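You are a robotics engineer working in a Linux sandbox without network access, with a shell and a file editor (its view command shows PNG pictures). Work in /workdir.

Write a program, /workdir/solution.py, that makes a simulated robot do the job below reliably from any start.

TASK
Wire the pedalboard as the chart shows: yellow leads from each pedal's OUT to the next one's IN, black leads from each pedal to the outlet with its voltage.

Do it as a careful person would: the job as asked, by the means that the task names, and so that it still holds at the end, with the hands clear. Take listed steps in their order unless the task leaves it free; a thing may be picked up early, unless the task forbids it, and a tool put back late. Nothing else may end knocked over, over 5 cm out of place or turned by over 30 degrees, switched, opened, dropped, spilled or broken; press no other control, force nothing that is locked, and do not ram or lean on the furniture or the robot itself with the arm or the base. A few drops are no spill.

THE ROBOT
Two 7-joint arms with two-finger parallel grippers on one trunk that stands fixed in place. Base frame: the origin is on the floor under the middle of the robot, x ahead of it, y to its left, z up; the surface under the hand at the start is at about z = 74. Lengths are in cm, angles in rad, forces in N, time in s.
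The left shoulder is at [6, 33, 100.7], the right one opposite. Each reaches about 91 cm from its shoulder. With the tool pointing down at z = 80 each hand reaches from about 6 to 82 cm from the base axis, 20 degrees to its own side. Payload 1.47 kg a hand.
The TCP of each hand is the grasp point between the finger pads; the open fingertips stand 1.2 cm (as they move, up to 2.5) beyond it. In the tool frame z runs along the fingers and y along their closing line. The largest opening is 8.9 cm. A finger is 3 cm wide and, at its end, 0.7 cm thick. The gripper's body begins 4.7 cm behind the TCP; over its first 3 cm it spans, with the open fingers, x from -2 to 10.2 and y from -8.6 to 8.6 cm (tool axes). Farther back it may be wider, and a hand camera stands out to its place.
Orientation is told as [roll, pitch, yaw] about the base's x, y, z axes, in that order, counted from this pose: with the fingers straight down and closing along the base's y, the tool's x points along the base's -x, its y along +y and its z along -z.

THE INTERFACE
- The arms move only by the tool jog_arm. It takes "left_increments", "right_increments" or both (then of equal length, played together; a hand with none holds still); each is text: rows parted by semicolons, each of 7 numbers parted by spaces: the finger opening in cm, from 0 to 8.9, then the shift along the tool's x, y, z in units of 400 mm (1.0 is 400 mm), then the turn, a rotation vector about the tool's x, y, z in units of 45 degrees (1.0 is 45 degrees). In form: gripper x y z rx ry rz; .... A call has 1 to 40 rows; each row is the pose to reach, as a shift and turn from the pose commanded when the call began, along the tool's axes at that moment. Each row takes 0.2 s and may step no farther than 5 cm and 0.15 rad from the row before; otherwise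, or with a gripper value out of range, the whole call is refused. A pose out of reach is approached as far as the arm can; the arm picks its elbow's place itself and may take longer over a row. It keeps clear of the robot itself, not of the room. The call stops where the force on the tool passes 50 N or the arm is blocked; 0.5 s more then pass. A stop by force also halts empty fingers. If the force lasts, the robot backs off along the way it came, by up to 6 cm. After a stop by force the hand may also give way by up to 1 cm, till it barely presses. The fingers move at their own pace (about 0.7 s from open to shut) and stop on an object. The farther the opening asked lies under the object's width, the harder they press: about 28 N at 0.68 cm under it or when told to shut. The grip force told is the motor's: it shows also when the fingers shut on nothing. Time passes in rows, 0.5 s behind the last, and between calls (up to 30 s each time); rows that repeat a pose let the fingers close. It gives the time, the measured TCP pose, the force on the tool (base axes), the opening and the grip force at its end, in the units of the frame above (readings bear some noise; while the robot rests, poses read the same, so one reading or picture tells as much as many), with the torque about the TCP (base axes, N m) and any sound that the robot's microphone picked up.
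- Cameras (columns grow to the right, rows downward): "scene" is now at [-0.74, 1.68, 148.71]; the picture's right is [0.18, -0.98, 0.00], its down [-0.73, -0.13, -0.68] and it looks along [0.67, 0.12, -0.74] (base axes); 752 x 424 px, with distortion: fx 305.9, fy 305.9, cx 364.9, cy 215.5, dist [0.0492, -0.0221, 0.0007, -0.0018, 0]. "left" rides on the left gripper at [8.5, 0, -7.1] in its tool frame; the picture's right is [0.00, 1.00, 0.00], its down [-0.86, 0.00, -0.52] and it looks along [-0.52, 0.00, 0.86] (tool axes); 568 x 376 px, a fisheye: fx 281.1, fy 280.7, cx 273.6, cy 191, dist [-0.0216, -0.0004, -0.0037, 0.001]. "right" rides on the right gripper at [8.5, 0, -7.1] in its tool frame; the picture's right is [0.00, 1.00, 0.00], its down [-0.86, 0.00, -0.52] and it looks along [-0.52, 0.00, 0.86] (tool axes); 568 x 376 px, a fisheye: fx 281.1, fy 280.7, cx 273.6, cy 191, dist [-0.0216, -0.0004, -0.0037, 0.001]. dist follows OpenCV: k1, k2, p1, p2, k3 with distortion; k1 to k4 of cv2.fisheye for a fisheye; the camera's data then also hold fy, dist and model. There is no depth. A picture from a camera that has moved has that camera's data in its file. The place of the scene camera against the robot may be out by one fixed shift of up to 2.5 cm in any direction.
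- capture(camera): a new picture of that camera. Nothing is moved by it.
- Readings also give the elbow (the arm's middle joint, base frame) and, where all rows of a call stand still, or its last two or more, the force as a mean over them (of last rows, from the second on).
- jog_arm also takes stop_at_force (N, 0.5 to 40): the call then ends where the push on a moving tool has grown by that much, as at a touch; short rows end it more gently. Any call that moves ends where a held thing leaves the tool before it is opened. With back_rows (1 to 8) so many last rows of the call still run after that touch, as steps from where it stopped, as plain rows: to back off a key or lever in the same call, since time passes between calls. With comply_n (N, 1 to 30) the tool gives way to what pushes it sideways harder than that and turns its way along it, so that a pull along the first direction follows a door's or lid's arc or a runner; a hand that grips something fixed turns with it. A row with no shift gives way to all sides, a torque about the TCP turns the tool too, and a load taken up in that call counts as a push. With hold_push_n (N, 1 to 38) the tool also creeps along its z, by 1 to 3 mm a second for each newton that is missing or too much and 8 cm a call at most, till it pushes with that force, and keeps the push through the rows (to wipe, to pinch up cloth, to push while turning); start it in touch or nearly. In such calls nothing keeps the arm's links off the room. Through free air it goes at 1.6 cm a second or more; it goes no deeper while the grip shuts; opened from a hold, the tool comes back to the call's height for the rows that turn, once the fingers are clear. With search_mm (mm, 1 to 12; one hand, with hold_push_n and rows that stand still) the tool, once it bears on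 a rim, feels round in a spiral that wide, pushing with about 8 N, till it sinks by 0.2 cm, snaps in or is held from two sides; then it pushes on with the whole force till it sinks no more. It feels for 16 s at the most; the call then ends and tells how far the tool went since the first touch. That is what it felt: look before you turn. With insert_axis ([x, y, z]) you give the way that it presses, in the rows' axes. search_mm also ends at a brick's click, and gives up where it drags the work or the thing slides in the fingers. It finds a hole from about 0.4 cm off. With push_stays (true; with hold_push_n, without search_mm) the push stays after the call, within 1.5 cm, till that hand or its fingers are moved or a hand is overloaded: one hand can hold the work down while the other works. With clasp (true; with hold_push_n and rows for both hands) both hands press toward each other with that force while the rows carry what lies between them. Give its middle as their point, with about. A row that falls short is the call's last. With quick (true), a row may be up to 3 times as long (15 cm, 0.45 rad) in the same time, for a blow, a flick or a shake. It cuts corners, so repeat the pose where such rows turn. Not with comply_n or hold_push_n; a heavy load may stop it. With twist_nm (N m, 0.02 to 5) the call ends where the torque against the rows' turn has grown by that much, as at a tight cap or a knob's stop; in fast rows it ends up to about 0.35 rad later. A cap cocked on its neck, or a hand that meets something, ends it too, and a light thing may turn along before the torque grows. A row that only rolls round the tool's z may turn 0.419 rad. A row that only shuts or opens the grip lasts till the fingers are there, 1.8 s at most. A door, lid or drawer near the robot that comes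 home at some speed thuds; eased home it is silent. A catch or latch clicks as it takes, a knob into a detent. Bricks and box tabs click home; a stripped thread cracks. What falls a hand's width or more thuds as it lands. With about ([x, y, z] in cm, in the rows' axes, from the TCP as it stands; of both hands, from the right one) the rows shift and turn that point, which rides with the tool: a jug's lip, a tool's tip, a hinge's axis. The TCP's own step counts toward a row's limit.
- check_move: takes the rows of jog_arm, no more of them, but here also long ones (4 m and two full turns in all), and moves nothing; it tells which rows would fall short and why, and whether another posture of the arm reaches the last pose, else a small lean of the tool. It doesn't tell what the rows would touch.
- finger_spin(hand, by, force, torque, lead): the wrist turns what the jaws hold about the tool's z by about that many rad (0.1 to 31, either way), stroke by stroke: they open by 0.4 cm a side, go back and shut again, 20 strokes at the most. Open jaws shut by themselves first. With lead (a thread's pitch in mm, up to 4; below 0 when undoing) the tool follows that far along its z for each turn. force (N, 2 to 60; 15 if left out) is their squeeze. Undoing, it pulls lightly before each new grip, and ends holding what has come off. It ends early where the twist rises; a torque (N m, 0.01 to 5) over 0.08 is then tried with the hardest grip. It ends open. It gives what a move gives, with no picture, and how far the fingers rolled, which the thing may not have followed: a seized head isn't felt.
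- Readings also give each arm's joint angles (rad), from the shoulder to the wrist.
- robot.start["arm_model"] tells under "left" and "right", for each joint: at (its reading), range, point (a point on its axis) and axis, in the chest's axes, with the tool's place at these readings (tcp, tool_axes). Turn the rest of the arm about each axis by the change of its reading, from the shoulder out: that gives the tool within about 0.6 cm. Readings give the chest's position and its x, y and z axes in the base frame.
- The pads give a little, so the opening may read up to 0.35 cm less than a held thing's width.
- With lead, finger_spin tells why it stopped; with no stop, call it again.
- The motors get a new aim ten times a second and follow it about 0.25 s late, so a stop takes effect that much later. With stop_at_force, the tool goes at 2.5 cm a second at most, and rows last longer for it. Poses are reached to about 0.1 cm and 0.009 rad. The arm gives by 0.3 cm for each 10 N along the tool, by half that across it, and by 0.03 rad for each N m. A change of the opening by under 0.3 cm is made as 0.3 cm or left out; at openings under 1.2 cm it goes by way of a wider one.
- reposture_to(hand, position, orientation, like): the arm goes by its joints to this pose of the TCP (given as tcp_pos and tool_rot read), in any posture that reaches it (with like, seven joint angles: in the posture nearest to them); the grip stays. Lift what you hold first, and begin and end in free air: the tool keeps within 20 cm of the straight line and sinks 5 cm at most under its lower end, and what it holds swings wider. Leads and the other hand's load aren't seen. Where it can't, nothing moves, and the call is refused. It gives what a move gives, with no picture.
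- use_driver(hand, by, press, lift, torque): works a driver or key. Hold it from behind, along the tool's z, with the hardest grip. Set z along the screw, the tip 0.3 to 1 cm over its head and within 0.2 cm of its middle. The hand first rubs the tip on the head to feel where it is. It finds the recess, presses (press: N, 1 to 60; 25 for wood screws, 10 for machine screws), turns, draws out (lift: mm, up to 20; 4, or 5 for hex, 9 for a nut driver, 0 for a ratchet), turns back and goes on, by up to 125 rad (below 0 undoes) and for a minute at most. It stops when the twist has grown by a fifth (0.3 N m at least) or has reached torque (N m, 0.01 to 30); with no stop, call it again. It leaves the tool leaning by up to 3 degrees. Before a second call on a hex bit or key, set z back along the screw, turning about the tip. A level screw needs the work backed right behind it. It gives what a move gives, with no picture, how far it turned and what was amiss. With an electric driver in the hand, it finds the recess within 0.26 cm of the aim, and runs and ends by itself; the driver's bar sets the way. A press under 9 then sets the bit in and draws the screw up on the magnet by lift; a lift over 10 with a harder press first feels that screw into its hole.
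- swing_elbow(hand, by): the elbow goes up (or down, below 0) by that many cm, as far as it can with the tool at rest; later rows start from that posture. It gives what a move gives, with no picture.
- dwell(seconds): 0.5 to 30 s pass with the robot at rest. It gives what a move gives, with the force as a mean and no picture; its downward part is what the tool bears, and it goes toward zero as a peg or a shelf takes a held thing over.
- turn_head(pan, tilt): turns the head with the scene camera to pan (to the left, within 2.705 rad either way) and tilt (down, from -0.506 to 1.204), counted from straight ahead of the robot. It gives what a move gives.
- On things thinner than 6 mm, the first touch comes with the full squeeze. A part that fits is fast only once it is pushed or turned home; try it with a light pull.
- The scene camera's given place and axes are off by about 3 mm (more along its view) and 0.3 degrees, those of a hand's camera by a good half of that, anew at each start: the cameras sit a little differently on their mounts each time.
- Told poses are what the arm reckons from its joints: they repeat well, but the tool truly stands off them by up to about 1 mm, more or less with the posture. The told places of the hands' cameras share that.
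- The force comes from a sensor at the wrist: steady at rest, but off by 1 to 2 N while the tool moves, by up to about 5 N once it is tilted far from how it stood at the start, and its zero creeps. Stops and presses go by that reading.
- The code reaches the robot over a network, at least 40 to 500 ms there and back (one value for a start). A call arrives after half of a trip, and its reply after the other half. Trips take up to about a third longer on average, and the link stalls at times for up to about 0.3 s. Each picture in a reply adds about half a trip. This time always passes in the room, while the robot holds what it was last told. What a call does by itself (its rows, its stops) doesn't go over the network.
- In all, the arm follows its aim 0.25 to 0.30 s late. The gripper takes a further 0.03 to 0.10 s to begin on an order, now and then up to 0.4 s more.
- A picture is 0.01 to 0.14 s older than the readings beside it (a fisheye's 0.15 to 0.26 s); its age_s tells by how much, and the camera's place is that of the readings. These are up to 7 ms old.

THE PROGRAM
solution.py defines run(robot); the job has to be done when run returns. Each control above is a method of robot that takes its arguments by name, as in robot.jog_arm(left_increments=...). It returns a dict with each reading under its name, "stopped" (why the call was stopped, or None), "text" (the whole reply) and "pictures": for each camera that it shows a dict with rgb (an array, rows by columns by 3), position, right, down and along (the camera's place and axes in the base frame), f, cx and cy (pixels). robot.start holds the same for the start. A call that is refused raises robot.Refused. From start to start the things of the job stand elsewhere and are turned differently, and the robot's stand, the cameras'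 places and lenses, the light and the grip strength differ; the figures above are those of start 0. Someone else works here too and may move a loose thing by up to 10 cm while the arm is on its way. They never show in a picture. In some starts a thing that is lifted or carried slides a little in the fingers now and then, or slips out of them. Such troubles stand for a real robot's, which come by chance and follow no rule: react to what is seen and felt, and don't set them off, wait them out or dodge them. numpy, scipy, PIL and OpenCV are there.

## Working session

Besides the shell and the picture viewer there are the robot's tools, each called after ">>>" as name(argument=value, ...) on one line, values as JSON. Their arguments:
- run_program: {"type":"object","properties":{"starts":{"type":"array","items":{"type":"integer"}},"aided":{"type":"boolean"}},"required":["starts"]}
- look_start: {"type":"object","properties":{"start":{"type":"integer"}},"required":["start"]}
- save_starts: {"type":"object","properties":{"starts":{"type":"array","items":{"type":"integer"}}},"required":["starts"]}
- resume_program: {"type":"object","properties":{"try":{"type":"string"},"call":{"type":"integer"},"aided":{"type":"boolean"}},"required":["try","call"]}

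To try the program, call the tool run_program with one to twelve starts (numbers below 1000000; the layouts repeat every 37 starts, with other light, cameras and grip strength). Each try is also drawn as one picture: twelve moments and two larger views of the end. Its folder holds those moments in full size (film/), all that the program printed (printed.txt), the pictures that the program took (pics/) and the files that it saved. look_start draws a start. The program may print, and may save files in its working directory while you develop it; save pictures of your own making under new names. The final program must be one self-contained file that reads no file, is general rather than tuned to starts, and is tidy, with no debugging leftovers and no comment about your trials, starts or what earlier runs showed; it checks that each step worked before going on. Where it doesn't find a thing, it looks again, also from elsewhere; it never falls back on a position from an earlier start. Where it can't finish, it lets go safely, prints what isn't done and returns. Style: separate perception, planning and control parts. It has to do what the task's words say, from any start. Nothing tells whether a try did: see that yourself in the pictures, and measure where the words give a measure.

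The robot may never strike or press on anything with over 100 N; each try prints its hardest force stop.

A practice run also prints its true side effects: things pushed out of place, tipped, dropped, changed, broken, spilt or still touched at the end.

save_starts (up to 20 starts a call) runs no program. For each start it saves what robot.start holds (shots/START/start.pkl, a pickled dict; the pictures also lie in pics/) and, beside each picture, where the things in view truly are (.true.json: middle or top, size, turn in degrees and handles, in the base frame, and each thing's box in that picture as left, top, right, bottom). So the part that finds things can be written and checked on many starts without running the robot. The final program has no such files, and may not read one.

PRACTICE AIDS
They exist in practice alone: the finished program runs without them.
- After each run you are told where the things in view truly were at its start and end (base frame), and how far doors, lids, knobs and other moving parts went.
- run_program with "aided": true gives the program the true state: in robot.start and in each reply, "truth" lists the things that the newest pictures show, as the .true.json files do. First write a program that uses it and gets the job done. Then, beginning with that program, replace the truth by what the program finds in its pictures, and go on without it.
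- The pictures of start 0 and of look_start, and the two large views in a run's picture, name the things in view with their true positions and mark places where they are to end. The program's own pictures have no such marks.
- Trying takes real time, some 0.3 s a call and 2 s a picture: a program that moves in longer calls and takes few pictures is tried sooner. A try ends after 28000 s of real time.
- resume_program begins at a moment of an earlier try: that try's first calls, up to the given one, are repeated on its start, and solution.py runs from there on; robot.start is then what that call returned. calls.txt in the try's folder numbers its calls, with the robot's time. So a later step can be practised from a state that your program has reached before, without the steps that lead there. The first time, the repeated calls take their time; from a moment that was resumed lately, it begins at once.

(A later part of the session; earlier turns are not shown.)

```bash
cd /workdir && cat src/20_table.py src/25_hand.py
```

```text
def disc(radius):
    size = 2 * int(round(radius)) + 1
    return cv2.getStructuringElement(cv2.MORPH_ELLIPSE, (size, size))


def ramp(value, low, high):
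    return np.clip((value - low) / (high - low), 0, 1)


def masked_blur(image, mask, sigma):
    """The image smoothed over the masked pixels alone, and carried on into the gaps between them."""
    total, weight = 0.0, 1e-12
    for scale, share in ((1, 1.0), (4, 0.02), (16, 1e-4)):
        small = [cv2.resize(layer, None, fx=1 / (2 * scale), fy=1 / (2 * scale), interpolation=cv2.INTER_AREA)
                 for layer in (image * mask, mask)]
        blurred = [cv2.resize(cv2.GaussianBlur(layer, (0, 0), sigma / 2), image.shape[::-1]) for layer in small]
        total, weight = total + share * blurred[0], weight + share * blurred[1]
    return total / weight


class TableMap:
    """What one view shows of the leads, laid flat at the height of a lying plug."""
    SCALE = 8
    Z = TABLE_Z + 0.55

    def __init__(self, view, board):
        self.view, self.board = view, board
        span = min(1.4 * (view.position[2] - TABLE_Z), 42)
        self.grid = level_grid(*(view.position[:2, None] + [-span, span]).ravel(), self.Z, self.SCALE)
        self.origin = self.grid[0, 0]
        self.rgb = view.sample(self.grid)
        self.seen = (view.sample(self.grid, view.open_pixels()) > 0.99) & ~self._behind_board()
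        self._classify()

    def cells(self, points):
        return (points[..., :2] - self.origin[:2]) * self.SCALE

    def read(self, layer, points, outside=0.0):
        cells = np.moveaxis(self.cells(points), -1, 0)
        return ndimage.map_coordinates(layer, cells, np.float32, order=1, cval=outside)

    def colour(self, kind):
        return self.yellow if kind is PATCH else self.black

    def barrel(self, kind):
        return self.yellow if kind is PATCH else self.glossy_black

    def _behind_board(self):
        corners = box_corners((-0.5, BOARD_DEPTH), (-BOARD_HALF - 0.1, BOARD_HALF + 0.1), (1.4, 3.0))
        cases = box_corners((-0.1, BOARD_DEPTH), (-BOARD_HALF + 1.2, BOARD_HALF - 1.2), (PEDAL_RISE + 0.2,))
        flat = self.view.flatten(self.board.point(*np.r_[corners, cases].T), self.Z)
        hidden = np.zeros(self.grid.shape[:2], np.uint8)
        cv2.fillConvexPoly(hidden, cv2.convexHull(np.round(self.cells(flat)[:, ::-1]).astype(np.int32)), 1)
        return hidden > 0

    def _find_top(self, blank):
        """The table top: the hull of the large blank patches."""
        count, labels, stats, _ = cv2.connectedComponentsWithStats(blank.astype(np.uint8))
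        large = np.flatnonzero(stats[1:, cv2.CC_STAT_AREA] > 60 * self.SCALE ** 2) + 1
        top = np.zeros(blank.shape, np.uint8)
        if len(large):
            cv2.fillConvexPoly(top, cv2.convexHull(cv2.findNonZero(np.isin(labels, large).astype(np.uint8))), 1)
        return top > 0

    def _classify(self):
        """Split the picture into table top, yellow, black and bare metal, each from 0 to 1."""
        red, green, blue = cv2.split(cv2.GaussianBlur(self.rgb, (0, 0), 0.6))
        u, v = self.board.local(self.grid)
        tint = cv2.GaussianBlur((blue - red) / (blue + red + 20), (0, 0), 1.2)
        sure = self.seen & (u > -22) & (abs(v) < 42)
        usual_tint, usual_blue = (np.median(layer[sure if sure.sum() > 500 else self.seen]) for layer in (tint, blue))
        blank = self.seen & (tint > 0.35 * usual_tint) & (blue > 0.35 * usual_blue)
        blank = cv2.morphologyEx(blank.astype(np.uint8), cv2.MORPH_OPEN, disc(3))
        self.top = self._find_top(blank)
        inner = (cv2.erode(blank, disc(2)) * self.top).astype(np.float32)
        light, warmth = (masked_blur(layer, inner, self.SCALE) + 1e-3 for layer in (green, red / (blue + 5)))

        on, bright = self.seen & self.top, green / light
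        self.yellow = ramp(((red + green) / 2 - blue) / light, 0.0, 0.5) * on
        plain = ramp(self.yellow, 0.5, 0.1) * on
        grey = ramp(red / (blue + 5) / warmth, 1.1, 1.3) * plain
        self.black = ramp(bright, 0.78, 0.52) * plain
        self.metal = np.maximum(grey * ramp(bright, 0.62, 0.88), ramp(bright, 1.15, 1.35) * plain)
        self.pin = np.maximum(self.metal, 0.8 * np.maximum(grey, self.black))
        self.glossy_black = np.maximum(self.black, grey * ramp(bright, 1.0, 0.8))
        self.dark_line = ramp(cv2.morphologyEx(np.minimum(bright, 1), cv2.MORPH_BLACKHAT, disc(4)), 0.1, 0.28) * plain
        self.thing = np.maximum(self.yellow, np.maximum(self.black, self.metal))

    def _plug_score(self, kind, shoulders, headings):
        """How well a plug of this kind fits at each of these places, at most 1."""
        way, side = ahead(headings), ahead(headings + np.pi / 2)

        def mean(layer, alongs, acrosses):
            spots = np.array(list(itertools.product(alongs, acrosses)))
            points = shoulders[..., None, :] + spots[:, :1] * way[..., None, :] + spots[:, 1:] * side[..., None, :]
            return self.read(layer, points).mean(-1)

        colour, body = self.colour(kind), (-0.45, -1.0, -1.6, -2.2)
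        barrel = mean(self.barrel(kind), body, (-kind.radius + 0.2, 0, kind.radius - 0.2))
        beside = mean(colour, body, (-kind.radius - 0.3, kind.radius + 0.3))
        shine, pins = (self.pin, np.linspace(0.5, 2.7, 5)) if kind is PATCH else (self.metal, (0.3, 0.5, 0.7))
        pin = mean(shine, pins, (-0.1, 0.1)) - 0.5 * mean(shine, pins, (-0.7, 0.7))
        boot = mean(self.black, (-3.1, -3.4), (-0.08, 0.08)) - 0.6 * mean(self.black, (-3.3, -3.6), (-0.7, 0.7))
        front = mean(self.barrel(kind), (0.6, 0.85), (-0.45, 0, 0.45))
        fit = 0.3 * barrel - 0.2 * beside + 0.45 * np.minimum(pin / 0.65, 1) + 0.25 * boot - 0.15 * front
        return fit - 1.5 * np.maximum(0.75 - barrel, 0) - np.maximum(0.2 - pin, 0)

    def plugs(self, kind):
        """The loose plugs of this kind."""
        kernel = disc(0.75 * kind.radius * self.SCALE).astype(np.float32)
        thick = cv2.filter2D(self.barrel(kind), -1, kernel / kernel.sum()) > 0.7
        middles = self.grid[::2, ::2][thick[::2, ::2]]
        if not len(middles):
            return []
        headings = np.radians(np.arange(0, 360, 10.0))
        shoulders = middles[:, None] + ahead(headings) * BARREL / 2
        scores = self._plug_score(kind, shoulders, np.broadcast_to(headings, shoulders.shape[:2]))
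        turns, scores = scores.argmax(1), scores.max(1)
        found = []
        while scores.max() > 0.35:
            best = scores.argmax()
            plug = self._refine(kind, shoulders[best, turns[best]], headings[turns[best]])
            scores[np.linalg.norm(middles - middles[best], axis=1) < 1.0] = 0
            if plug.score > 0.5 and not any(plug.overlaps(other) for other in found):
                found.append(plug)
        return found

    def find_again(self, plug):
        """This plug as this view shows it, or None."""
        return next((other for other in self.plugs(plug.kind) if other.is_like(plug, 1.6)), None)

    def _refine(self, kind, shoulder, heading):
        middle = shoulder - ahead(heading) * BARREL / 2
        moves = box_corners(*[np.arange(-2, 3)] * 3)
        for step in (0.16, 0.07):
            middles = middle + moves * [step, step, 0]
            headings = heading + moves[:, 2] * step / 2
            scores = self._plug_score(kind, middles + ahead(headings) * BARREL / 2, headings)
            weight = np.exp((scores - scores.max()) / 0.012)
            middle, heading = weight @ middles / weight.sum(), weight @ headings / weight.sum()
        middle = self.view.flatten(middle, TABLE_Z + kind.radius)
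        return Plug(kind, middle + ahead(heading) * BARREL / 2, wrap(heading), scores.max(),
                    np.linalg.norm(middle - self.view.position))

    def crowding(self, centre, heading, inner, outer, shift):
        """The share of the strips beside this line, where the fingers land and close, that is not bare table."""
        acrosses = np.r_[np.linspace(inner, outer + shift, 7), -np.linspace(inner, outer - shift, 7)]
        spots = np.array(list(itertools.product(np.linspace(-PAD_HALF, PAD_HALF, 17), acrosses)))
        points = centre + spots[:, :1] * ahead(heading) + spots[:, 1:] * ahead(heading + np.pi / 2)
        return np.mean(self.read(self.thing, points) > 0.55)

    def cord_beside(self, kind, point, heading):
        """The shift from this place onto the cord that runs by it with this heading, or None."""
        shifts = np.outer(np.linspace(-2.5, 2.5, 101), ahead(heading + np.pi / 2))
        points = self.view.flatten(point + shifts[:, None] + np.outer(np.linspace(-0.8, 0.8, 9), ahead(heading)), self.Z)
        cover = ndimage.gaussian_filter1d(self.read(self.colour(kind), points).mean(1), 3)
        best = np.argmax(cover - 0.15 * np.linalg.norm(shifts, axis=1))
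        return shifts[best] if cover[best] > 0.3 else None

    def room(self):
        """For each cell, how far it is from the nearest lead and from the table's edge."""
        leads = cv2.morphologyEx((np.maximum(self.yellow, self.black) > 0.55).astype(np.uint8), cv2.MORPH_OPEN, disc(1))
        top = np.pad(self.top.astype(np.uint8), 1)
        return (cv2.distanceTransform(1 - leads, cv2.DIST_L2, 3) / self.SCALE,
                cv2.distanceTransform(top, cv2.DIST_L2, 3)[1:-1, 1:-1] / self.SCALE)

    def follow(self, kind, start, heading, plugs=()):
        """Follow a cord from start, by a beam search for a smooth path along its colour.

        Gives the path as far as the cord shows, and for each of the plugs the cost and the path of reaching it.
        """
        step, turns = 0.5, np.linspace(-0.45, 0.45, 11)
        near_yellow = cv2.dilate(self.yellow, disc(2))
        evidence = (np.maximum(self.yellow, 0.41 * self.black) if kind is PATCH
                    else np.maximum(np.maximum(self.black, self.dark_line) * (1 - 0.5 * near_yellow), 0.41 * near_yellow))
        misfit = np.where(self.seen & self.top, 1 - np.minimum(cv2.blur(evidence, (2, 2), anchor=(0, 0)) / 0.75, 1), 0.45)
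        shifts = np.linspace(-0.4, 0.4, 5)
        paths = (self.view.flatten(start, self.Z) + shifts[:, None] * ahead(heading + np.pi / 2))[:, None]
        headings, bends, costs = np.full(5, float(heading)), np.zeros(5), shifts ** 2
        shown, gain, reached = paths[2], 0.0, [(np.inf, None)] * len(plugs)
        for count in range(1, int(1.25 * kind.cord / step)):
            parents, bend = np.repeat(np.arange(len(costs)), len(turns)), np.tile(turns, len(costs))
            way = headings[parents] + bend
            ends = paths[parents, -1] + step * ahead(way)
            astray = self.read(misfit, ends, 0.45)
            cost = costs[parents] + astray + 2.0 * bend ** 2 + 2.0 * (bend - bends[parents]) ** 2
            order, grain = np.argsort(cost), np.where(astray > 0.44, 2.0, 1.0)[:, None]
            keys = (np.round(np.c_[ends[:, :2] / 0.25, way / 0.15] / grain) * grain)[order] @ [1e7, 1e3, 1]
            kept = order[np.sort(np.unique(keys, return_index=True)[1])[:900]]
            paths = np.concatenate([paths[parents[kept]], ends[kept, None]], 1)
            headings, bends, costs = way[kept], bend[kept], cost[kept]
            if 0.35 * count - costs[0] > gain and count * step < 1.1 * kind.cord:
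                shown, gain = paths[0], 0.35 * count - costs[0]
            for k, plug in enumerate(plugs):
                miss = np.linalg.norm(paths[:, -1, :2] - plug.tail[:2], axis=1)
                total = (costs + (miss / 0.6) ** 2 + (wrap(headings - plug.heading) / 0.6) ** 2
                         + ((count * step - kind.cord) / 3.5) ** 2)
                if total.min() < reached[k][0]:
                    reached[k] = total.min(), paths[total.argmin()]
        return shown, reached
@dataclass
class Held:
    """A plug in the fingers: where its shoulder sits in the tool frame, and the tilt that keeps it level."""
    kind: Kind
    shoulder: np.ndarray
    tilt: float

    @property
    def way(self):
        return np.array([np.cos(self.tilt), 0.0, np.sin(self.tilt)])

    def pose_for(self, shoulder, heading):
        """The TCP pose that puts the plug's shoulder there."""
        pose = Pose(shoulder, heading, self.tilt)
        return pose.moved(-pose.axes @ self.shoulder)


def measure_held(view, held):
    """How far ahead of and beside its expected place the held plug shows, or None if it doesn't."""
    kind, scale = held.kind, 25
    steps = np.arange(-1.6, kind.pin + 1.8, 1 / scale)
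    along, across = np.meshgrid(steps, np.arange(-1.6, 1.6, 1 / scale), indexing='ij')
    plane = held.shoulder + along[..., None] * held.way + across[..., None] * [0, 1, 0]
    red, green, blue = cv2.split(cv2.GaussianBlur(view.sample(view.tcp + plane @ view.axes.T), (0, 0), 1.0))
    tint = (blue - red) / (blue + red + 20)
    table_tint, light = (max(np.percentile(layer[along > 0.5], 60), 0.02) for layer in (tint, green))
    solid = np.maximum(ramp(tint / table_tint, 0.75, 0.35), ramp(green / light, 0.6, 0.4)).astype(np.float32)

    sight = (view.position - view.tcp) @ view.axes - held.shoulder
    slant = sight @ held.way / np.linalg.norm(np.cross(sight, held.way))
    pin = np.hypot(np.maximum(along - kind.pin + kind.pin_radius, 0), across) < kind.pin_radius
    shape = pin | (np.hypot(np.maximum(along, 0) / slant, across) < kind.radius)
    depth = ndimage.distance_transform_edt(shape) - ndimage.distance_transform_edt(~shape)
    rim = (abs(depth) < 0.22 * scale) & (along > -0.2)
    inside, outside = rim & shape, rim & ~shape
    kernel = (inside / inside.sum() - outside / outside.sum()).astype(np.float32)
    match = cv2.matchTemplate(solid, kernel[scale:-scale, scale // 2:-(scale // 2)], cv2.TM_CCORR)
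    row, column = ndimage.center_of_mass(np.maximum(match - 0.92 * match.max(), 1e-9))
    beside = (column - scale // 2) / scale

    strip = np.log(blue[:, abs(across[0] - beside) < 0.13].mean(1) + 0.15 * light)
    root = (row - scale) / scale - kind.pin_radius * slant
    edge = ndimage.gaussian_filter1d(strip, 0.08 * scale, order=1) * scale * (abs(steps - root) < 0.55)
    if match.max() < 0.25 or edge.max() < 1.2:
        return None
    return np.average(steps, weights=np.maximum(edge - 0.6 * edge.max(), 0)) + kind.pin_radius * slant, beside


def shows_seated(view, board, socket, kind):
    """Whether this view from above shows a barrel standing out of the socket."""
    u, v = np.meshgrid(np.linspace(-2.3, -1.5, 5), SOCKETS[socket] + np.linspace(-0.3, 0.3, 5))
    red, green, blue = np.median(view.sample(board.point(u, v, SOCKET_RISE)).reshape(-1, 3), 0)
    if kind is PATCH:
        return blue < 0.6 * green
    u, v = np.meshgrid(np.linspace(-6, -2, 9), SOCKETS[socket] + np.linspace(-4, 4, 17))
    return green < 0.62 * np.percentile(view.sample(board.point(u, v))[..., 1], 70) and blue > 0.6 * green
```

```bash
cd /workdir && cat src/30_plan.py
```

```text
# -------------------------------------------------------------------- planning

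CARRY_RISE, HOVER_RISE, CLEAR_RISE, TRAVEL_RISE = 8.5, 9.5, 12.5, 19.0
LEAST_MARGIN, CROWDED, HANDS_APART = 1.5, 0.07, 16.4
GRIP_BACK, HANGING_TILT = 2.2, 0.6


def reach_margin(shoulder, pose):
    """How far the wrist is inside the shell that the arm reaches."""
    fingers = pose.axes[:, 2]
    way = shoulder - (pose.at - 24.7 * fingers)
    span = np.hypot(np.linalg.norm(np.cross(way, fingers)) - 7.6, way @ fingers)
    return min(64.9 - span, span - 12.0)


def reach_cost(shoulder, *poses):
    margin = min(reach_margin(shoulder, pose) for pose in poses)
    return np.inf if margin < LEAST_MARGIN else 0.3 * ramp(margin, 5.0, LEAST_MARGIN)


def within_reach(shoulder, pose):
    """The nearest pose at this height that the arm reaches with ease."""
    outward = ahead(bearing(pose.at - shoulder))
    for shift in sorted(np.arange(-40, 20.0), key=abs):
        if reach_margin(shoulder, pose.moved(shift * outward)) > 2.5:
            return pose.moved(shift * outward)
    return pose


def unwound(shoulder, at, heading):
    """This heading, with the whole turns that keep the wrist within its range."""
    azimuth = bearing(at - shoulder)
    return azimuth + wrap(heading - azimuth)


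def hits_board(pose, opening, board, taken):
    """Whether the gripper at this pose would touch the board, a pedal or a seated plug."""
    half = opening / 2
    outline = [(1.6, half + 0.7, 2.5), (1.6, half + 1.2, 1.8), (1.6, half + 1.3, 0.0), (1.6, half + 1.9, -1.4),
               (1.5, 4.6, -2.6), (1.5, 5.8, -3.8)]
    parts = [box_corners((-x, 0, x), np.linspace(-y, y, 7), (z,)) for x, y, z in outline]
    parts.append(box_corners(np.linspace(-3.0, 10.2, 8), np.linspace(-7, 7, 9), (-4.7,)))
    points = pose.at + np.concatenate(parts) @ pose.axes.T
    (u, v), rise, spare = board.local(points), points[:, 2] - TABLE_Z, 0.5
    over = board.distance(points) < spare + 0.3
    hit = (over & (rise < PEDAL_RISE + spare)) | (over & (u > 2.0) & (rise < KNOB_RISE + spare))
    for socket in taken:
        hit |= (u > -BARREL - BOOT - spare) & (u < 0) & (abs(v - SOCKETS[socket]) < 1.1) & (rise < SOCKET_RISE + 1.1)
    return hit.any()


def plan_steadying(board, socket, shoulder):
    """Poses, best first, at which the hand of this shoulder bears on a bare top while the other works at the socket."""
    poses = []
    for u, v in BARE_TOPS:
        apart, touch = np.sign(shoulder[1]) * (v - SOCKETS[socket]), board.point(u, v, PEDAL_RISE)
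        for tilt in np.arange(0.1, 0.9, 0.1) if apart > HANDS_APART else ():
            pose = Pose(touch, bearing(touch - shoulder), tilt)
            pose = pose.moved(-pose.axes @ [-1.2, 0.0, FINGER_REACH])
            if reach_margin(shoulder, pose.moved(5.0 * UP)) > 3.0:
                poses.append((0.1 * apart + 0.6 * max(18.0 - apart, 0) + 2 * tilt, pose))
                break
    return [pose for _, pose in sorted(poses, key=lambda pair: pair[0])]


@dataclass
class Grasp:
    """One way to take a plug; direct if the same hand can also seat it."""
    hand: str
    plug: Plug
    socket: str
    pose: Pose
    opening: float
    crowding: float
    direct: bool
    cost: float


def hold_for(kind, tilt, back, aside):
    """The hold with the fingertips just off the table and the pads' middle so far back from the shoulder."""
    lift = 0.06 + 1.2 * np.sin(tilt)
    held = Held(kind, np.array([0.0, aside, FINGER_REACH - (kind.radius - lift) / np.cos(tilt)]), tilt)
    held.shoulder = held.shoulder + back * held.way
    return held


def plan_grasp(table, plug, socket, arm, taken):
    """This arm's best way to take the plug for that socket, or None."""
    board, kind, grasps = table.board, plug.kind, []
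    heading = unwound(arm.shoulder, plug.middle, plug.heading)
    steadied = 0.0 if plan_steadying(board, socket, arm.shoulder * [1, -1, 1]) else np.inf
    for tilt, back, (slack, shift) in itertools.product((0.1, 0.25), (GRIP_BACK, 2.5),
                                                        ((1.2, 0.0), (0.8, 0.0), (1.0, 0.2), (1.0, -0.2))):
        held, opening = hold_for(kind, tilt, back, arm.camera_bias), 2 * kind.radius + slack
        aside = shift * ahead(heading + np.pi / 2)
        pose = held.pose_for(plug.shoulder + aside, heading)
        cost = reach_cost(arm.shoulder, pose)
        if np.isinf(cost) or hits_board(pose, opening, board, taken):
            continue
        onward = steadied + reach_cost(arm.shoulder, held.pose_for(board.socket(socket), board.heading))
        crowding = table.crowding(plug.along(-back), heading, kind.radius + 0.4, opening / 2 + 0.85, shift)
        cost += min(onward, 2.5) + 12 * crowding + 2 * tilt + 0.3 * back - 0.2 * slack + 0.2 * abs(shift) - 0.62
        grasps.append(Grasp(arm.hand, plug, socket, pose, opening, crowding, np.isfinite(onward), cost))
    return min(grasps, key=lambda grasp: grasp.cost, default=None)


def cord_costs(table, plug, plugs):
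    """The other plugs that show clearly, each with the cost of following this plug's cord to it."""
    others = [other for other in plugs if other is not plug and other.score > 0.65]
    _, reached = table.follow(plug.kind, plug.tail, plug.heading + np.pi, others)
    return {other: cost for other, (cost, _) in zip(others, reached)}


def find_twin(table, plug, plugs):
    """The other plug of a loose lead: the one its cord runs to, else the one that lies beside it."""
    costs = {other: min(cost, 9 + 2 * abs(np.linalg.norm(other.middle - plug.middle) - 4.0)
                        + 2 * abs((other.middle - plug.middle) @ ahead(plug.heading))
                        + 4 * abs(wrap(other.heading - plug.heading)))
             for other, cost in cord_costs(table, plug, plugs).items()}
    return min(costs, key=costs.get) if min(costs.values(), default=np.inf) < 16 else None


def rate_mates(table, kind, anchor, plugs, bystanders):
    """What one view tells of the other end of the lead in the anchor socket, as (doubt, cord's path, plug or None).

    A plug is the mate if the cord leads to it far better than to any other loose plug. It is the mate too
    if there is one plug more within the cord's reach than the bystanders account for, and it fits best by far.
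    """
    tail = table.board.tail(anchor)
    near, expected = ([plug for plug in group if np.linalg.norm(plug.tail - tail) < kind.cord + 2]
                      for group in (plugs, bystanders))
    shown, reached = table.follow(kind, tail, table.board.heading + np.pi, near)
    merits = [min([25.0, *cord_costs(table, plug, plugs).values()]) - min(cost, 25.0)
              - 10 * any(plug.is_like(other) for other in bystanders) - 10 * ramp(plug.score, 0.75, 0.55)
              for plug, (cost, _) in zip(near, reached)]
    log('  MATES', len(shown) / 2, 'expected', len(expected), [(np.array(table.board.local(p.middle)).round(1).tolist(), round(float(p.heading), 1), round(float(p.score), 2), round(float(c), 1), round(float(m), 1)) for p, (c, _), m in zip(near, reached, merits)])  #DEV
    guesses = [(40 - 0.25 * len(shown), shown, None)]
    if near:
        best, (second, first) = np.argmax(merits), sorted(merits + [-np.inf])[-2:]
        cost, path = reached[best]
        surplus = sum(plug.score > 0.75 for plug in near) > len(expected)
        if first > 10 and first > second + 4:
            guesses.append((0.0, path, near[best]))
        elif surplus and first > -5 and first > second + 10:
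            guesses.append((min(cost, 22) - 14, path if cost < 60 else shown, near[best]))
        elif first > -5 and cost < 22:
            guesses.append((cost + 8, path, None))
    return min(guesses, key=lambda guess: guess[0])


def may_be_hooked(table, ends):
    """Whether the cord of these plugs runs under the board, where it may lie round a foot."""
    paths = [table.follow(end.kind, end.tail, end.heading + np.pi)[0] for end in ends]
    paths = [path[:int(2 * ends[0].kind.cord / len(ends))] for path in paths]
    lost = [path[-1] + 3.0 * ahead(bearing(path[-1] - path[-4])) for path in paths if 4 < len(path) < 28]
    return table.board.distance(np.vstack(paths + lost)).min() < 1.0


def open_ground(table, points):
    """How well a plug could be taken at each of these places: 0 at best, else below."""
    from_leads, from_edge = (table.read(layer, points) for layer in table.room)
    from_board = table.board.distance(points)
    return (np.minimum(from_leads - 3.5, 0) + np.minimum(from_board - 10, 0) * 0.6
            + np.minimum(from_edge - 6, 0) * ramp(from_board, 5, 7))


def spots_before(board):
    return board.point(*box_corners(np.arange(-26, -7.0), np.arange(-42, 43.0), (0,))[:, :2].T)


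def plan_set_down(table, near, shoulders, tether=None):
    """A bare spot near this one within reach of all these shoulders, and within a tether (point, length)."""
    spots = spots_before(table.board)
    score = open_ground(table, spots) + 0.5 * open_ground(table, spots + 2.5 * ahead(table.board.heading))
    score -= 0.05 * np.linalg.norm((spots - near)[:, :2], axis=1)
    for shoulder in shoulders:
        distance = np.linalg.norm((spots - shoulder)[:, :2], axis=1)
        score -= np.maximum(distance - 65, 0) + np.maximum(30 - distance, 0)
    if tether:
        score -= 2 * np.maximum(np.linalg.norm(spots - tether[0], axis=1) - tether[1], 0)
    return spots[score.argmax()]


def plan_hoist(board, kind, shoulder, start):
    """The poses that haul a held lead out from the board, low down, and the one at which it then hangs free."""
    u, v = board.local(start.at)
    up = start.risen(10.0)
    hauls = [Pose(board.point(0, v, 15.0) - (kind.cord + 3) * ahead(board.heading + np.sign(v) * swing),
                  board.heading, start.tilt) for swing in np.arange(0, 1.2, 0.1)]
    far = next((pose for pose in hauls if reach_margin(shoulder, pose) > 4 and np.hypot(*pose.at[:2]) > 28), hauls[-1])
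    high = Pose(board.point(-20, v, kind.cord + 8), board.heading, HANGING_TILT)
    return [up, up.moved(-max(u + 16, 0) * ahead(board.heading)), within_reach(shoulder, far)], within_reach(shoulder, high)


def plan_landing(table, kind, socket, shoulder, tried):
    """Where the lower plug of a hanging lead is to touch down: on bare table, a cord's length from the socket."""
    spots, tail = spots_before(table.board), table.board.tail(socket)
    score = np.mean([open_ground(table, spots + share * (tail - spots)) for share in (0.0, 0.15, 0.3)], axis=0)
    score -= 0.5 * abs(np.linalg.norm(spots - tail, axis=1) - (kind.cord - 1))
    score -= 0.3 * abs(table.board.local(spots)[0] + 19)
    score -= 0.3 * np.maximum(np.linalg.norm((spots - shoulder)[:, :2], axis=1) - 62, 0)
    for spot in tried:
        score -= 2.0 * ramp(np.linalg.norm(spots - spot, axis=1), 6, 2)
    return spots[score.argmax()]


def laying_arc(kind, shoulder, landing, goal):
    """The poses that lay a hanging lead out from the landing to the goal, taut, so that it can't fold up."""
    over = Pose(landing + (kind.cord + 8) * UP, goal.heading, HANGING_TILT)
    span = np.linalg.norm((goal.at - landing)[:2])
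    arc = [over.toward(goal, share).risen(np.sqrt(max((kind.cord + 6 - 5 * share) ** 2 - (share * span) ** 2, 150)))
           for share in (0.25, 0.5, 0.75, 0.9)]
    return [within_reach(shoulder, pose) for pose in [over] + arc] + [goal]


@dataclass
class Lay:
    """A new way for a cord to lie: the place and the turn for each point of its path, and its plug's place."""
    points: np.ndarray
    turns: np.ndarray
    plug: np.ndarray


def run_of(path):
    """The heading at each point of a path, counting whole turns."""
    return np.unwrap(bearing(np.gradient(ndimage.gaussian_filter1d(path, 1.5, axis=0, mode='nearest'), axis=0)))


def shifted_lays(table, plug, path):
    """A loose lead moved as it is, so that this plug comes to other places."""
    spots = spots_before(table.board)
    apart = np.linalg.norm(spots - plug.middle, axis=1)
    best = np.argsort(0.1 * apart + 9 * (apart < 5) - open_ground(table, spots))[:150:5]
    return [Lay(path + spot - plug.middle, np.zeros(len(path)), spot) for spot in spots[best]]


def swung_lays(board, kind, anchor, path, arcs):
    """A lead with one plug seated, led straight out and then round a wide bend, which it keeps by itself."""
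    steps, outward = np.arange(0, kind.cord + BOOT + BARREL / 2, 0.5), board.heading + np.pi
    index, run = np.minimum(np.round(2 * arcs).astype(int), len(steps) - 1), run_of(path)
    bent, lays = run - run[0] + wrap(run[0] - outward), []
    for share, side, swing in itertools.product((0.3, 0.45, 0.55), (-1, 1), np.radians(np.arange(50, 131, 20))):
        bend = side * swing * ramp(steps - share * kind.cord, -5, 5)
        points = board.point(-BARREL - BOOT, SOCKETS[anchor]) + 0.47 * np.cumsum(ahead(outward + bend), axis=0)
        lays.append(Lay(points[index], bend[index] - bent, points[-1]))
    return lays


@dataclass
class Tug:
    """Where to pinch a cord, or else a plug, and where to take it, so that the plug comes to lie on bare table."""
    hand: str
    pinch: Pose
    opening: float
    cost: float
    plug: Plug = None
    goal: Pose = None


def pinch_at(point, heading, tilt=0.0):
    """The pose with the fingertips on the table at this place."""
    tips = Pose(point, heading, tilt).risen(1.2 * abs(np.sin(tilt)))
    return tips.moved(-FINGER_REACH * tips.axes[:, 2])


def is_free(pose, opening, board, arm, taken):
    return (abs(pose.heading - bearing(pose.at - arm.shoulder)) < 3.15
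            and np.isfinite(reach_cost(arm.shoulder, pose)) and not hits_board(pose, opening, board, taken))


def cord_pinches(table, kind, path, leashes, arm, taken):
    """This arm's pinches on a cord whose path's points are so far from its plug, each with its point's index."""
    run, pinches = run_of(path), []
    for k in np.flatnonzero((leashes > 4.5) & (leashes < kind.cord - 8))[::2]:
        point = table.view.flatten(path[k], TABLE_Z + kind.cord_radius)
        cost = 30 * table.crowding(point, run[k], kind.cord_radius + 0.45, 1.8, 0.0) + 0.2 * leashes[k]
        if table.read(table.room[1], point[None])[0] > 0.8:
            pinches += [(Tug(arm.hand, pinch_at(point, heading), 2.2, cost), k)
                        for heading in wrap(run[k]) + np.pi * np.arange(-2, 3)]
    return [(tug, k) for tug, k in pinches if is_free(tug.pinch, tug.opening, table.board, arm, taken)]


def plug_pinches(table, plug, arm, taken):
    """This arm's best pinches on a plug, anywhere on its barrel and with the hand leaning as it has to."""
    opening, pinches = 2 * plug.kind.radius + 1.0, []
    for heading in plug.heading + np.pi * np.arange(-2, 3):
        options = []
        for back, tilt in itertools.product((3.0, 2.2, 1.3, 0.4, -0.4), (0.0, 0.25, -0.25, 0.45)):
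            pinch = pinch_at(plug.along(-back), heading, tilt)
            if is_free(pinch, opening, table.board, arm, taken):
                crowding = table.crowding(plug.along(-back), heading, plug.kind.radius + 0.4, opening / 2 + 0.85, 0.0)
                options.append(Tug(arm.hand, pinch, opening, 1.0 + 30 * crowding + abs(tilt) + 0.2 * abs(back - 1.3), plug))
        pinches += sorted(options, key=lambda tug: tug.cost)[:2]
    return pinches


def plan_tugs(table, kind, plug, path, leashes, lays, arm, taken):
    """This arm's tugs on a lead, by its cord or by the plug if that is known, toward one of the lays."""
    grounds, tugs = open_ground(table, np.array([lay.plug for lay in lays])), []
    pinches = cord_pinches(table, kind, path, leashes, arm, taken)
    pinches += [(tug, -1) for tug in plug_pinches(table, plug, arm, taken)] if plug else []
    for (tug, k), (lay, ground) in itertools.product(pinches, zip(lays, grounds)):
        goal = pinch_at(lay.plug if tug.plug else lay.points[k], tug.pinch.heading + lay.turns[k], tug.pinch.tilt)
        turn, travel = abs(lay.turns[k]), np.linalg.norm(goal.at - tug.pinch.at)
        cost = tug.cost - ground + 0.2 * turn + 3 * max(turn - 2.6, 0) + 0.05 * travel * bool(tug.plug)
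        if is_free(goal, tug.opening, table.board, arm, taken):
            tugs.append(replace(tug, goal=goal, cost=cost + 0.01 * np.linalg.norm(tug.pinch.at - arm.shoulder)))
    return tugs
```

```bash
cd /workdir && cat src/40_control.py; sed -n 1,260p src/50_job.py
```

```text
# --------------------------------------------------------------------- control


class Arm:
    """One arm with its gripper and its camera; what the robot hears goes into the shared set of sounds."""
    MOST_ROWS, MOST_TURN = 40, 0.14

    def __init__(self, robot, hand, sounds):
        self.robot, self.hand, self.sounds = robot, hand, sounds
        self.side = 1 if hand == 'left' else -1
        self.shoulder = np.array(robot.start['chest position']) + [6.0, 33.0 * self.side, 0.0]
        self.reading, self.opening = robot.start, WIDE
        self.turn = -np.pi * self.side
        self.sightings, self.setbacks = [0.0], [0.0]
        self.aim, self.rest = None, 0.0

    def read(self, name):
        return np.array(self.reading[f'{self.hand}_{name}'], float)

    def listen(self, reply):
        self.sounds.update(sound for sound in ('snap', 'pop') if sound in str(reply.get('heard')))
        return reply

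    @property
    def axes(self):
        return tool_axes(self.read('tool_rot'))

    @property
    def pose(self):
        """The measured pose; its heading counts whole turns of the wrist."""
        x = self.axes[:, 0]
        return Pose(self.read('tcp_pos'), self.turn + wrap(bearing(x) - self.turn), np.arcsin(x[2]))

    @property
    def gap(self):
        return float(self.read('finger_gap'))

    @property
    def camera_bias(self):
        """How far to the side of the fingers' middle this camera shows the plugs held there."""
        return float(np.median(self.sightings))

    def look(self):
        picture = self.listen(self.robot.capture(camera=self.hand))['pictures'][self.hand]
        keep(self, picture)  #DEV
        return View(picture, self.read('tcp_pos'), self.axes, self.gap, np.median(self.setbacks))

    def play(self, targets, **options):
        """Play one row for each target (place, axes); True unless the call was stopped."""
        at, axes = self.aim or (self.read('tcp_pos'), self.axes)
        rows = []
        for place, turned in targets:
            shift = axes.T @ (place - at) / 40
            turn = Rotation.from_matrix(axes.T @ turned).as_rotvec() / (np.pi / 4)
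            rows.append(' '.join(f'{value:.6f}' for value in (self.opening, *shift, *turn)))
        self.reading = self.listen(self.robot.jog_arm(**{f'{self.hand}_increments': '; '.join(rows)}, **options))
        self.aim = None
        return not self.reading['stopped']

    def jog(self, poses, **options):
        """Play one row for each pose; True unless the call was stopped."""
        whole = self.play([(pose.at, pose.axes) for pose in poses], **options)
        at, heading = self.read('tcp_pos'), bearing(self.axes[:, 0])
        self.turn = min(poses, key=lambda p: np.linalg.norm(p.at - at) + 10 * abs(wrap(p.heading - heading))).heading
        told(self, 'jog', len(poses), poses[-1], options)  #DEV
        return whole

    def nudge(self, shift, turn=np.zeros(3), shares=(1.0, 1.0)):
        """Shift and turn the aim, which a loaded arm falls short of; True unless the call was stopped."""
        at, axes = self.aim or (self.read('tcp_pos'), self.axes)
        aims = [(at + share * shift, Rotation.from_rotvec(share * turn).as_matrix() @ axes) for share in shares]
        if self.play(aims):
            self.aim = aims[-1]
        told(self, 'nudge', len(aims), Pose(aims[-1][0], 0.0), {})  #DEV
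        return bool(self.aim)

    def relax(self):
        """Stop pushing, and stay in place."""
        if self.aim:
            self.jog([self.pose.moved(share * (self.aim[0] - self.pose.at)) for share in (0.5, 0.0, 0.0)])

    def move(self, *waypoints, opening=None, step=4.0, **options):
        """Go through the waypoints in straight lines; True if the last one was reached."""
        self.opening = self.opening if opening is None else opening
        poses, last = [], self.pose
        for goal in waypoints:
            turn = np.hypot(goal.heading - last.heading, goal.tilt - last.tilt)
            count = int(np.ceil(max(np.linalg.norm(goal.at - last.at) / step, turn / self.MOST_TURN, 1)))
            poses += [last.toward(goal, k / count) for k in range(1, count + 1)]
            last = goal
        for first in range(0, len(poses), self.MOST_ROWS):
            if not self.jog(poses[first:first + self.MOST_ROWS], **options):
                return False
        return self.is_at(last)

    def is_at(self, pose, within=0.5):
        now = self.pose
        return np.linalg.norm(now.at - pose.at) < within and abs(now.heading - pose.heading) < 0.05

    def grip(self, opening):
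        self.move(self.pose, opening=opening)

    def travel(self, pose):
        """Take the empty hand to a pose well above the table, with the elbow up and the wrist unwound."""
        azimuth = bearing(pose.at - self.shoulder)
        roll = np.clip(pose.heading - azimuth, -3.0, 3.0)
        like = [-self.side * azimuth, 0.3, 0.0, 2.0, 0.0, 0.7, self.side * roll]
        try:
            self.reading = self.listen(self.robot.reposture_to(
                hand=self.hand, position=pose.at.tolist(), like=like,
                orientation=[0.0, pose.tilt, float(wrap(pose.heading + np.pi))]))
        except self.robot.Refused as why:
            log('REFUSED', why); _CALLS[0] += 1  #DEV
            return self.move(pose)
        self.turn = pose.heading
        told(self, 'travel', 0, pose, {})  #DEV
        return self.is_at(pose)

    def settle(self, pose):
        """Take out what the last move left over, and note the force at rest."""
        for _ in range(2):
            if np.linalg.norm(self.pose.at - pose.at) > 0.1:
                self.jog([pose])
        self.rest = self.read('force')

    def lower(self, pose, force=8.0):
        """Come down to the pose, feeling over the last stretch; gives how far above it the hand ended."""
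        if self.pose.at[2] > pose.at[2] + 2.5:
            self.move(pose.moved(2.0 * UP), step=2.5)
        self.move(pose, step=0.5, stop_at_force=force)
        return self.pose.at[2] - pose.at[2]

    def withdraw(self):
        """Take the fingers straight up clear of the board, and open them wide there so that no cord stays caught."""
        pose = self.pose
        if pose.at[2] < TABLE_Z + CLEAR_RISE - 0.5:
            pose = pose.risen(CLEAR_RISE)
            self.move(pose)
        if pose.at[2] < TABLE_Z + TRAVEL_RISE - 0.5:
            self.move(pose, within_reach(self.shoulder, pose.risen(TRAVEL_RISE)), opening=WIDE, step=2.5)

    def let_go(self, kind):
        self.grip(2 * kind.radius + 0.7)
        self.withdraw()

    def touch_down(self, pose):
        """Set the shut fingers down at this pose; True if something bears them there."""
        self.move(pose.moved(3.0 * UP), opening=0.0, step=2.5)
        return abs(self.lower(pose.moved(-0.7 * UP), 4.0) - 0.7) < 0.6

    def press_down(self, backward):
        """Press with 25 to 35 N on what the fingers rest on, drawing a little backward, until relaxed."""
        way = 0.21 * (backward - ahead(self.pose.heading)) - UP
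        return any(self.nudge(depth * way / np.linalg.norm(way), shares=(0.5, 1.0, 1.0)) for depth in (3.25, 2.6))

    def push_home(self, home, pin, most):
        """Push the plug on in small steps, straight and giving way to side loads, until it snaps in or sticks."""
        way = ahead(home.heading)
        for _ in range(16):
            force = self.read('force') - self.rest
            push, short = -force @ way, (home.at - self.pose.at) @ way
            log('  PUSH', short, force, self.pose.tilt - home.tilt, self.pose.heading - home.heading, self.gap, 'other', np.array(self.reading[('left' if self.side < 0 else 'right') + '_force']))  #DEV
            if 'snap' in self.sounds or short < -0.8 or push > (most if short < pin - 0.35 else 14.0):
                break
            straighten = 0.7 * Rotation.from_matrix(home.axes @ self.axes.T).as_rotvec()
            if not self.nudge(0.4 * way + (force + push * way) / 22, straighten):
                break
        self.relax()
# --------------------------------------------------------------------- the job


class Job:
    """Wires the chart lead by lead: one hand takes a plug to its socket while the other holds the board down."""
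    ROUNDS, TRIES = 3, 14

    def __init__(self, robot):
        self.sounds = set()
        self.arms = {hand: Arm(robot, hand, self.sounds) for hand in HANDS}
        self.parked = set()
        self.board = self.table = None
        self.taken, self.snapped = set(), set()
        self.bystanders = {link: [] for link in CHART}
        self.mate_sides = {}
        self.misses, self.tugs, self.landings = [], [], []

    # ---- moving about

    def go(self, arm, pose):
        """Bring this empty hand to a pose above the table, with the other one out of the way."""
        self.park(self.other(arm))
        self.parked.discard(arm.hand)
        arm.withdraw()
        above = within_reach(arm.shoulder, pose.risen(max(pose.at[2] - TABLE_Z, TRAVEL_RISE)))
        return arm.travel(above)

    def park(self, arm):
        if arm.hand not in self.parked:
            arm.withdraw()
            arm.travel(Pose(arm.shoulder + [30.0, 19.0 * arm.side, 3.0], 0.5 * arm.side, 0.2))
            self.parked.add(arm.hand)

    def other(self, arm):
        return self.arms[HANDS[1 - HANDS.index(arm.hand)]]

    def nearest_arm(self, point):
        return min(self.arms.values(), key=lambda arm: np.linalg.norm(point - arm.shoulder))

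    # ---- looking

    def look_from(self, pose):
        """The nearer arm, and its view from this pose."""
        arm = self.nearest_arm(pose.at)
        self.go(arm, pose)
        pose = within_reach(arm.shoulder, pose)
        if arm.opening < WIDE or not arm.is_at(pose):
            arm.move(pose, pose, opening=WIDE)
        return arm, arm.look()

    def find_board(self):
        looks = []
        for x, y in ((52, 30), (52, -15), (62, 8), (42, 8), (60, 45), (60, -35)):
            looks.append(self.look_from(Pose(np.array([x, y, TABLE_Z + 26.0]), 0.0, 0.55)))
            rough = spot_board([view for _, view in looks]) if len(looks) > 1 else None
            if rough and any([self.track_board(*look, rough) for look in looks]):
                return True
        return False

    def track_board(self, arm, view, guess=None):
        """Take the board's pose from this arm's view, if it shows it."""
        fit = fit_board(view, guess or self.board)
        log('BOARD', fit and np.array([fit[0].x, fit[0].y, 100 * fit[0].heading]), fit and fit[1])  #DEV
        if fit:
            self.board = fit[0]
            arm.setbacks.append(fit[1])
        return bool(fit)

    def survey(self, u, v):
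        _, view = self.look_from(Pose(self.board.point(u, v, 25.5), self.board.heading, 0.33))
        self.table = TableMap(view, self.board)
        return self.table

    def loose_plugs(self, table, kind):
        """The plugs in the view that are not the seated ones."""
        seated = table.view.flatten(np.reshape([table.board.point(u, SOCKETS[socket], SOCKET_RISE)
                                                for socket in self.taken for u in (-1.3, -2.6)], (-1, 3)), table.Z)
        return [plug for plug in table.plugs(kind)
                if np.all(np.linalg.norm(seated - plug.middle, axis=1) > (1.2 if plug.score > 0.85 else 2.0))]

    def best_grasp(self, table, plug, socket):
        grasps = [plan_grasp(table, plug, socket, arm, self.taken) for arm in self.arms.values()]
        grasps = [grasp for grasp in grasps if grasp]
        for grasp in grasps:
            grasp.cost += 0.004 * np.linalg.norm(plug.middle - self.arms[grasp.hand].shoulder) + self.missed(plug)
        return min(grasps, key=lambda grasp: grasp.cost, default=None)

    def missed(self, plug):
        return sum(plug.is_like(miss) for miss in self.misses)

    # ---- one lead

    def wire(self, link):
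        """Seat both ends of one lead; a lead whose second end keeps failing is drawn out and begun anew."""
        failures = 0
        for _ in range(self.TRIES):
            if 'pop' in self.sounds:
                self.secure(link)
            empty = [socket for socket in link.sockets if socket not in self.taken]
            log('LINK', link.sockets, 'attempt', _, 'empty', empty); log_state(self)  #DEV
            if not empty:
                return
            anchor = next(iter(set(link.sockets) - set(empty)), None)
            if not anchor:
                self.first_end(link)
            elif failures < 4:
                failures += 1 if self.second_end(link, anchor, empty[0]) else 2
            else:
                failures = 0
                self.begin_anew(link, anchor)

    def first_end(self, link):
        """Take a loose lead of the right kind and put one of its plugs in."""
        side, patch = np.sign(link.place), link.kind is PATCH
        spots = [(-21, link.place), (-21, link.place + 16), (-21, link.place - 16)] if patch else [(-16, 29 * side)]
        for u, v in spots + [(-8, 34 * side), (-22, 26 * side), (-20, 0), (-16, -29 * side)]:
            table = self.survey(u, v)
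            plugs = [plug for plug in self.loose_plugs(table, link.kind) if plug.score > 0.65]
            choices = [self.rate_first(table, link, plug, plugs) for plug in plugs if plug.range < 48]
            choices = sorted(filter(None, choices), key=lambda choice: choice[0])
            if choices:
                break
        else:
            self.find_board()
            return
        cost, plug, twin, grasp, hoist = choices[0]
        log('FIRST', len(plugs), np.array(table.board.local(plug.middle)), plug.heading, 'twin', twin and np.array(table.board.local(twin.middle)), 'cost', cost, grasp and (grasp.hand, grasp.socket, grasp.crowding, grasp.direct), [round(float(c[0]), 1) for c in choices])  #DEV
        self.bystanders[link] = [other for other in plugs if other not in (plug, twin)]
        if not grasp or self.missed(plug) > 1:
            path, _ = table.follow(link.kind, plug.tail, plug.heading + np.pi)
            leashes = BOOT + BARREL / 2 + 0.5 * np.arange(len(path))
            self.misses.append(plug)
            if self.tug(table, link.kind, plug, path, leashes, shifted_lays(table, plug, path)) or not grasp:
                return
        self.place(grasp, None, hoist)

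    def rate_first(self, table, link, plug, plugs):
        """The cost of beginning the link with this plug; with it the plug, its twin, the grasp and whether to hoist.

        A lead lies in a U. If the turn to its socket opens the U, the twin stays on the bare table;
        if it closes it, the twin swings round toward the board.
        """
        twin = find_twin(table, plug, plugs)
        unfinished = any(len(self.taken & set(other.sockets)) == 1 for other in CHART if other.kind is link.kind)
        if unfinished and not twin:
            return None
        twin_side = np.sign((twin.middle - plug.middle) @ ahead(plug.heading + np.pi / 2)) if twin else 0.0
        socket = link.sockets[1] if link.kind is PATCH and twin_side > 0 else link.sockets[0]
        grasp = self.best_grasp(table, plug, socket)
        ends = [plug, twin] if twin else [plug]
        hoist = may_be_hooked(table, ends)
        u, v = table.board.local(np.mean([end.middle for end in ends], axis=0))
        if link.kind is PATCH:
            cost = -0.06 * v + 1.0 * hoist
        else:
            hoist |= u > -6 or np.linalg.norm(plug.middle - table.board.socket(socket)) < 20
            cost = 0.2 * abs(v) + 6.0 * ramp(-v * np.sign(link.place), 0, 15)
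        cost += 2.0 * (not twin) + 3.0 * ramp(plug.score, 0.85, 0.65)
        if grasp:
            closing = ramp(twin_side * (table.board.heading - grasp.pose.heading), 0.3, 1.2)
            cost += grasp.cost + 2.0 * closing * (not hoist)
        else:
            pinches = [tug for arm in self.arms.values() for tug in plug_pinches(table, plug, arm, self.taken)]
            cost += min([8.0] + [tug.cost for tug in pinches]) + (3.0 if link.kind is PATCH else 0.4) + self.missed(plug)
        return cost, plug, twin, grasp, hoist

    def second_end(self, link, anchor, socket):
        """Work toward seating the other plug of the lead in the anchor socket; False if there is no way to."""
        kind = link.kind
        table, path, plug = self.find_mate(link, anchor)
        grasp = plug and self.best_grasp(table, plug, socket)
        log('  grasp', grasp and (grasp.hand, grasp.crowding, grasp.direct, grasp.cost))  #DEV
        if not grasp or self.missed(plug) > (grasp.crowding < 2 * CROWDED):
            arcs = np.linspace(0, kind.cord, len(path)) if plug else 0.5 * np.arange(len(path))
            lays = swung_lays(table.board, kind, anchor, path, arcs)
            if self.tug(table, kind, plug, path, kind.cord + BOOT + BARREL / 2 - arcs, lays):
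                return True
        if grasp:
            self.place(grasp, table.board.tail(anchor), False)
        return bool(grasp)

    def find_mate(self, link, anchor):
        """Look for the other end of the seated lead: gives a view, the cord's path in it, and the plug or None."""
        kind, v, guesses = link.kind, SOCKETS[anchor], []
        side = self.mate_sides.get(anchor, np.sign(v))
        for u, shift in ((-20, 3 if kind is PATCH else 11), (-12, 16), (-23, -10), (-26, 8)):
            table = self.survey(u, v + side * shift)
            doubt, path, plug = rate_mates(table, kind, anchor, self.loose_plugs(table, kind), self.bystanders[link])
            guesses.append((doubt, table, path, plug))
            if doubt <= 0:
                break
        if min(guess[0] for guess in guesses) > 36:
            self.find_board()
        return min(guesses, key=lambda guess: guess[0])[1:]

    # ---- one plug

    def place(self, grasp, tether, hoist):
        """Pick the plug up and seat it; tether is where its cord's other end is fast, if it is."""
        arm = self.arms[grasp.hand]
        held = self.pick(arm, grasp)
        if not held:
            self.misses.append(grasp.plug)
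            arm.withdraw()
        elif grasp.direct:
            self.deliver(arm, held, grasp.socket, tether, hoist)
        else:
            self.set_down(arm, held, grasp.socket, tether)

    def deliver(self, arm, held, socket, tether, hoist):
        """Take the held plug to its socket and seat it; else lay it down and see whether the board has moved."""
        if self.carry(arm, held, socket, tether, hoist):
            view = arm.look()
            seen = self.check_hold(arm, held, view)
            if not seen:
                arm.let_go(held.kind)
                return
            if self.track_board(arm, view) and self.insert(arm, seen, socket):
                return
        self.set_down(arm, held, socket, tether)
        self.find_board()

    def pick(self, arm, grasp):
        """Look again from just above the plug, then take it; gives the hold, or None."""
        self.go(arm, grasp.pose)
        if not arm.move(grasp.pose.risen(HOVER_RISE), opening=2.8):
            return None
        table = TableMap(arm.look(), self.board)
        plug = table.find_again(grasp.plug)
        close = plug and plan_grasp(table, plug, grasp.socket, arm, self.taken)
        log('HOVER', [] if not plug else (plug.shoulder - grasp.plug.shoulder, round(plug.heading - grasp.plug.heading, 2), round(plug.score, 2)), close and (close.crowding, close.opening, close.pose.tilt))  #DEV
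        if not close or (close.crowding > CROWDED and not self.missed(grasp.plug)):
            return None
        pose = close.pose
        pose.heading = grasp.pose.heading + wrap(pose.heading - grasp.pose.heading)
        arm.move(pose.moved(5.0 * UP), pose.moved(2.0 * UP), opening=close.opening, step=2.5)
        if arm.lower(pose) > 0.3:
            return None
        arm.grip(0.0)
        shoulder = (plug.shoulder - arm.pose.at) @ arm.axes
        held = Held(plug.kind, np.array([shoulder[0], arm.camera_bias, shoulder[2]]), arm.pose.tilt)
        held = self.check_hold(arm, held, arm.look())
        if not held or not 1.72 < held.shoulder[0] < 3.0:
            arm.let_go(plug.kind)
            return None
        return held

    @staticmethod
    def check_hold(arm, held, view):
        """The hold as this view of the hand's camera shows it, or None if the plug is not in the fingers."""
        seen = abs(arm.gap - 2 * held.kind.radius) < 0.25 and measure_held(view, held)
        log('HOLD', arm.gap, held.shoulder, np.array(seen))  #DEV
        if not seen:
            return None
        arm.sightings.append(held.shoulder[1] + seen[1])
        shoulder = held.shoulder + seen[0] * held.way
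        shoulder[1] = arm.camera_bias
        return Held(held.kind, shoulder, held.tilt)

    def carry(self, arm, held, socket, tether, hoist):
```

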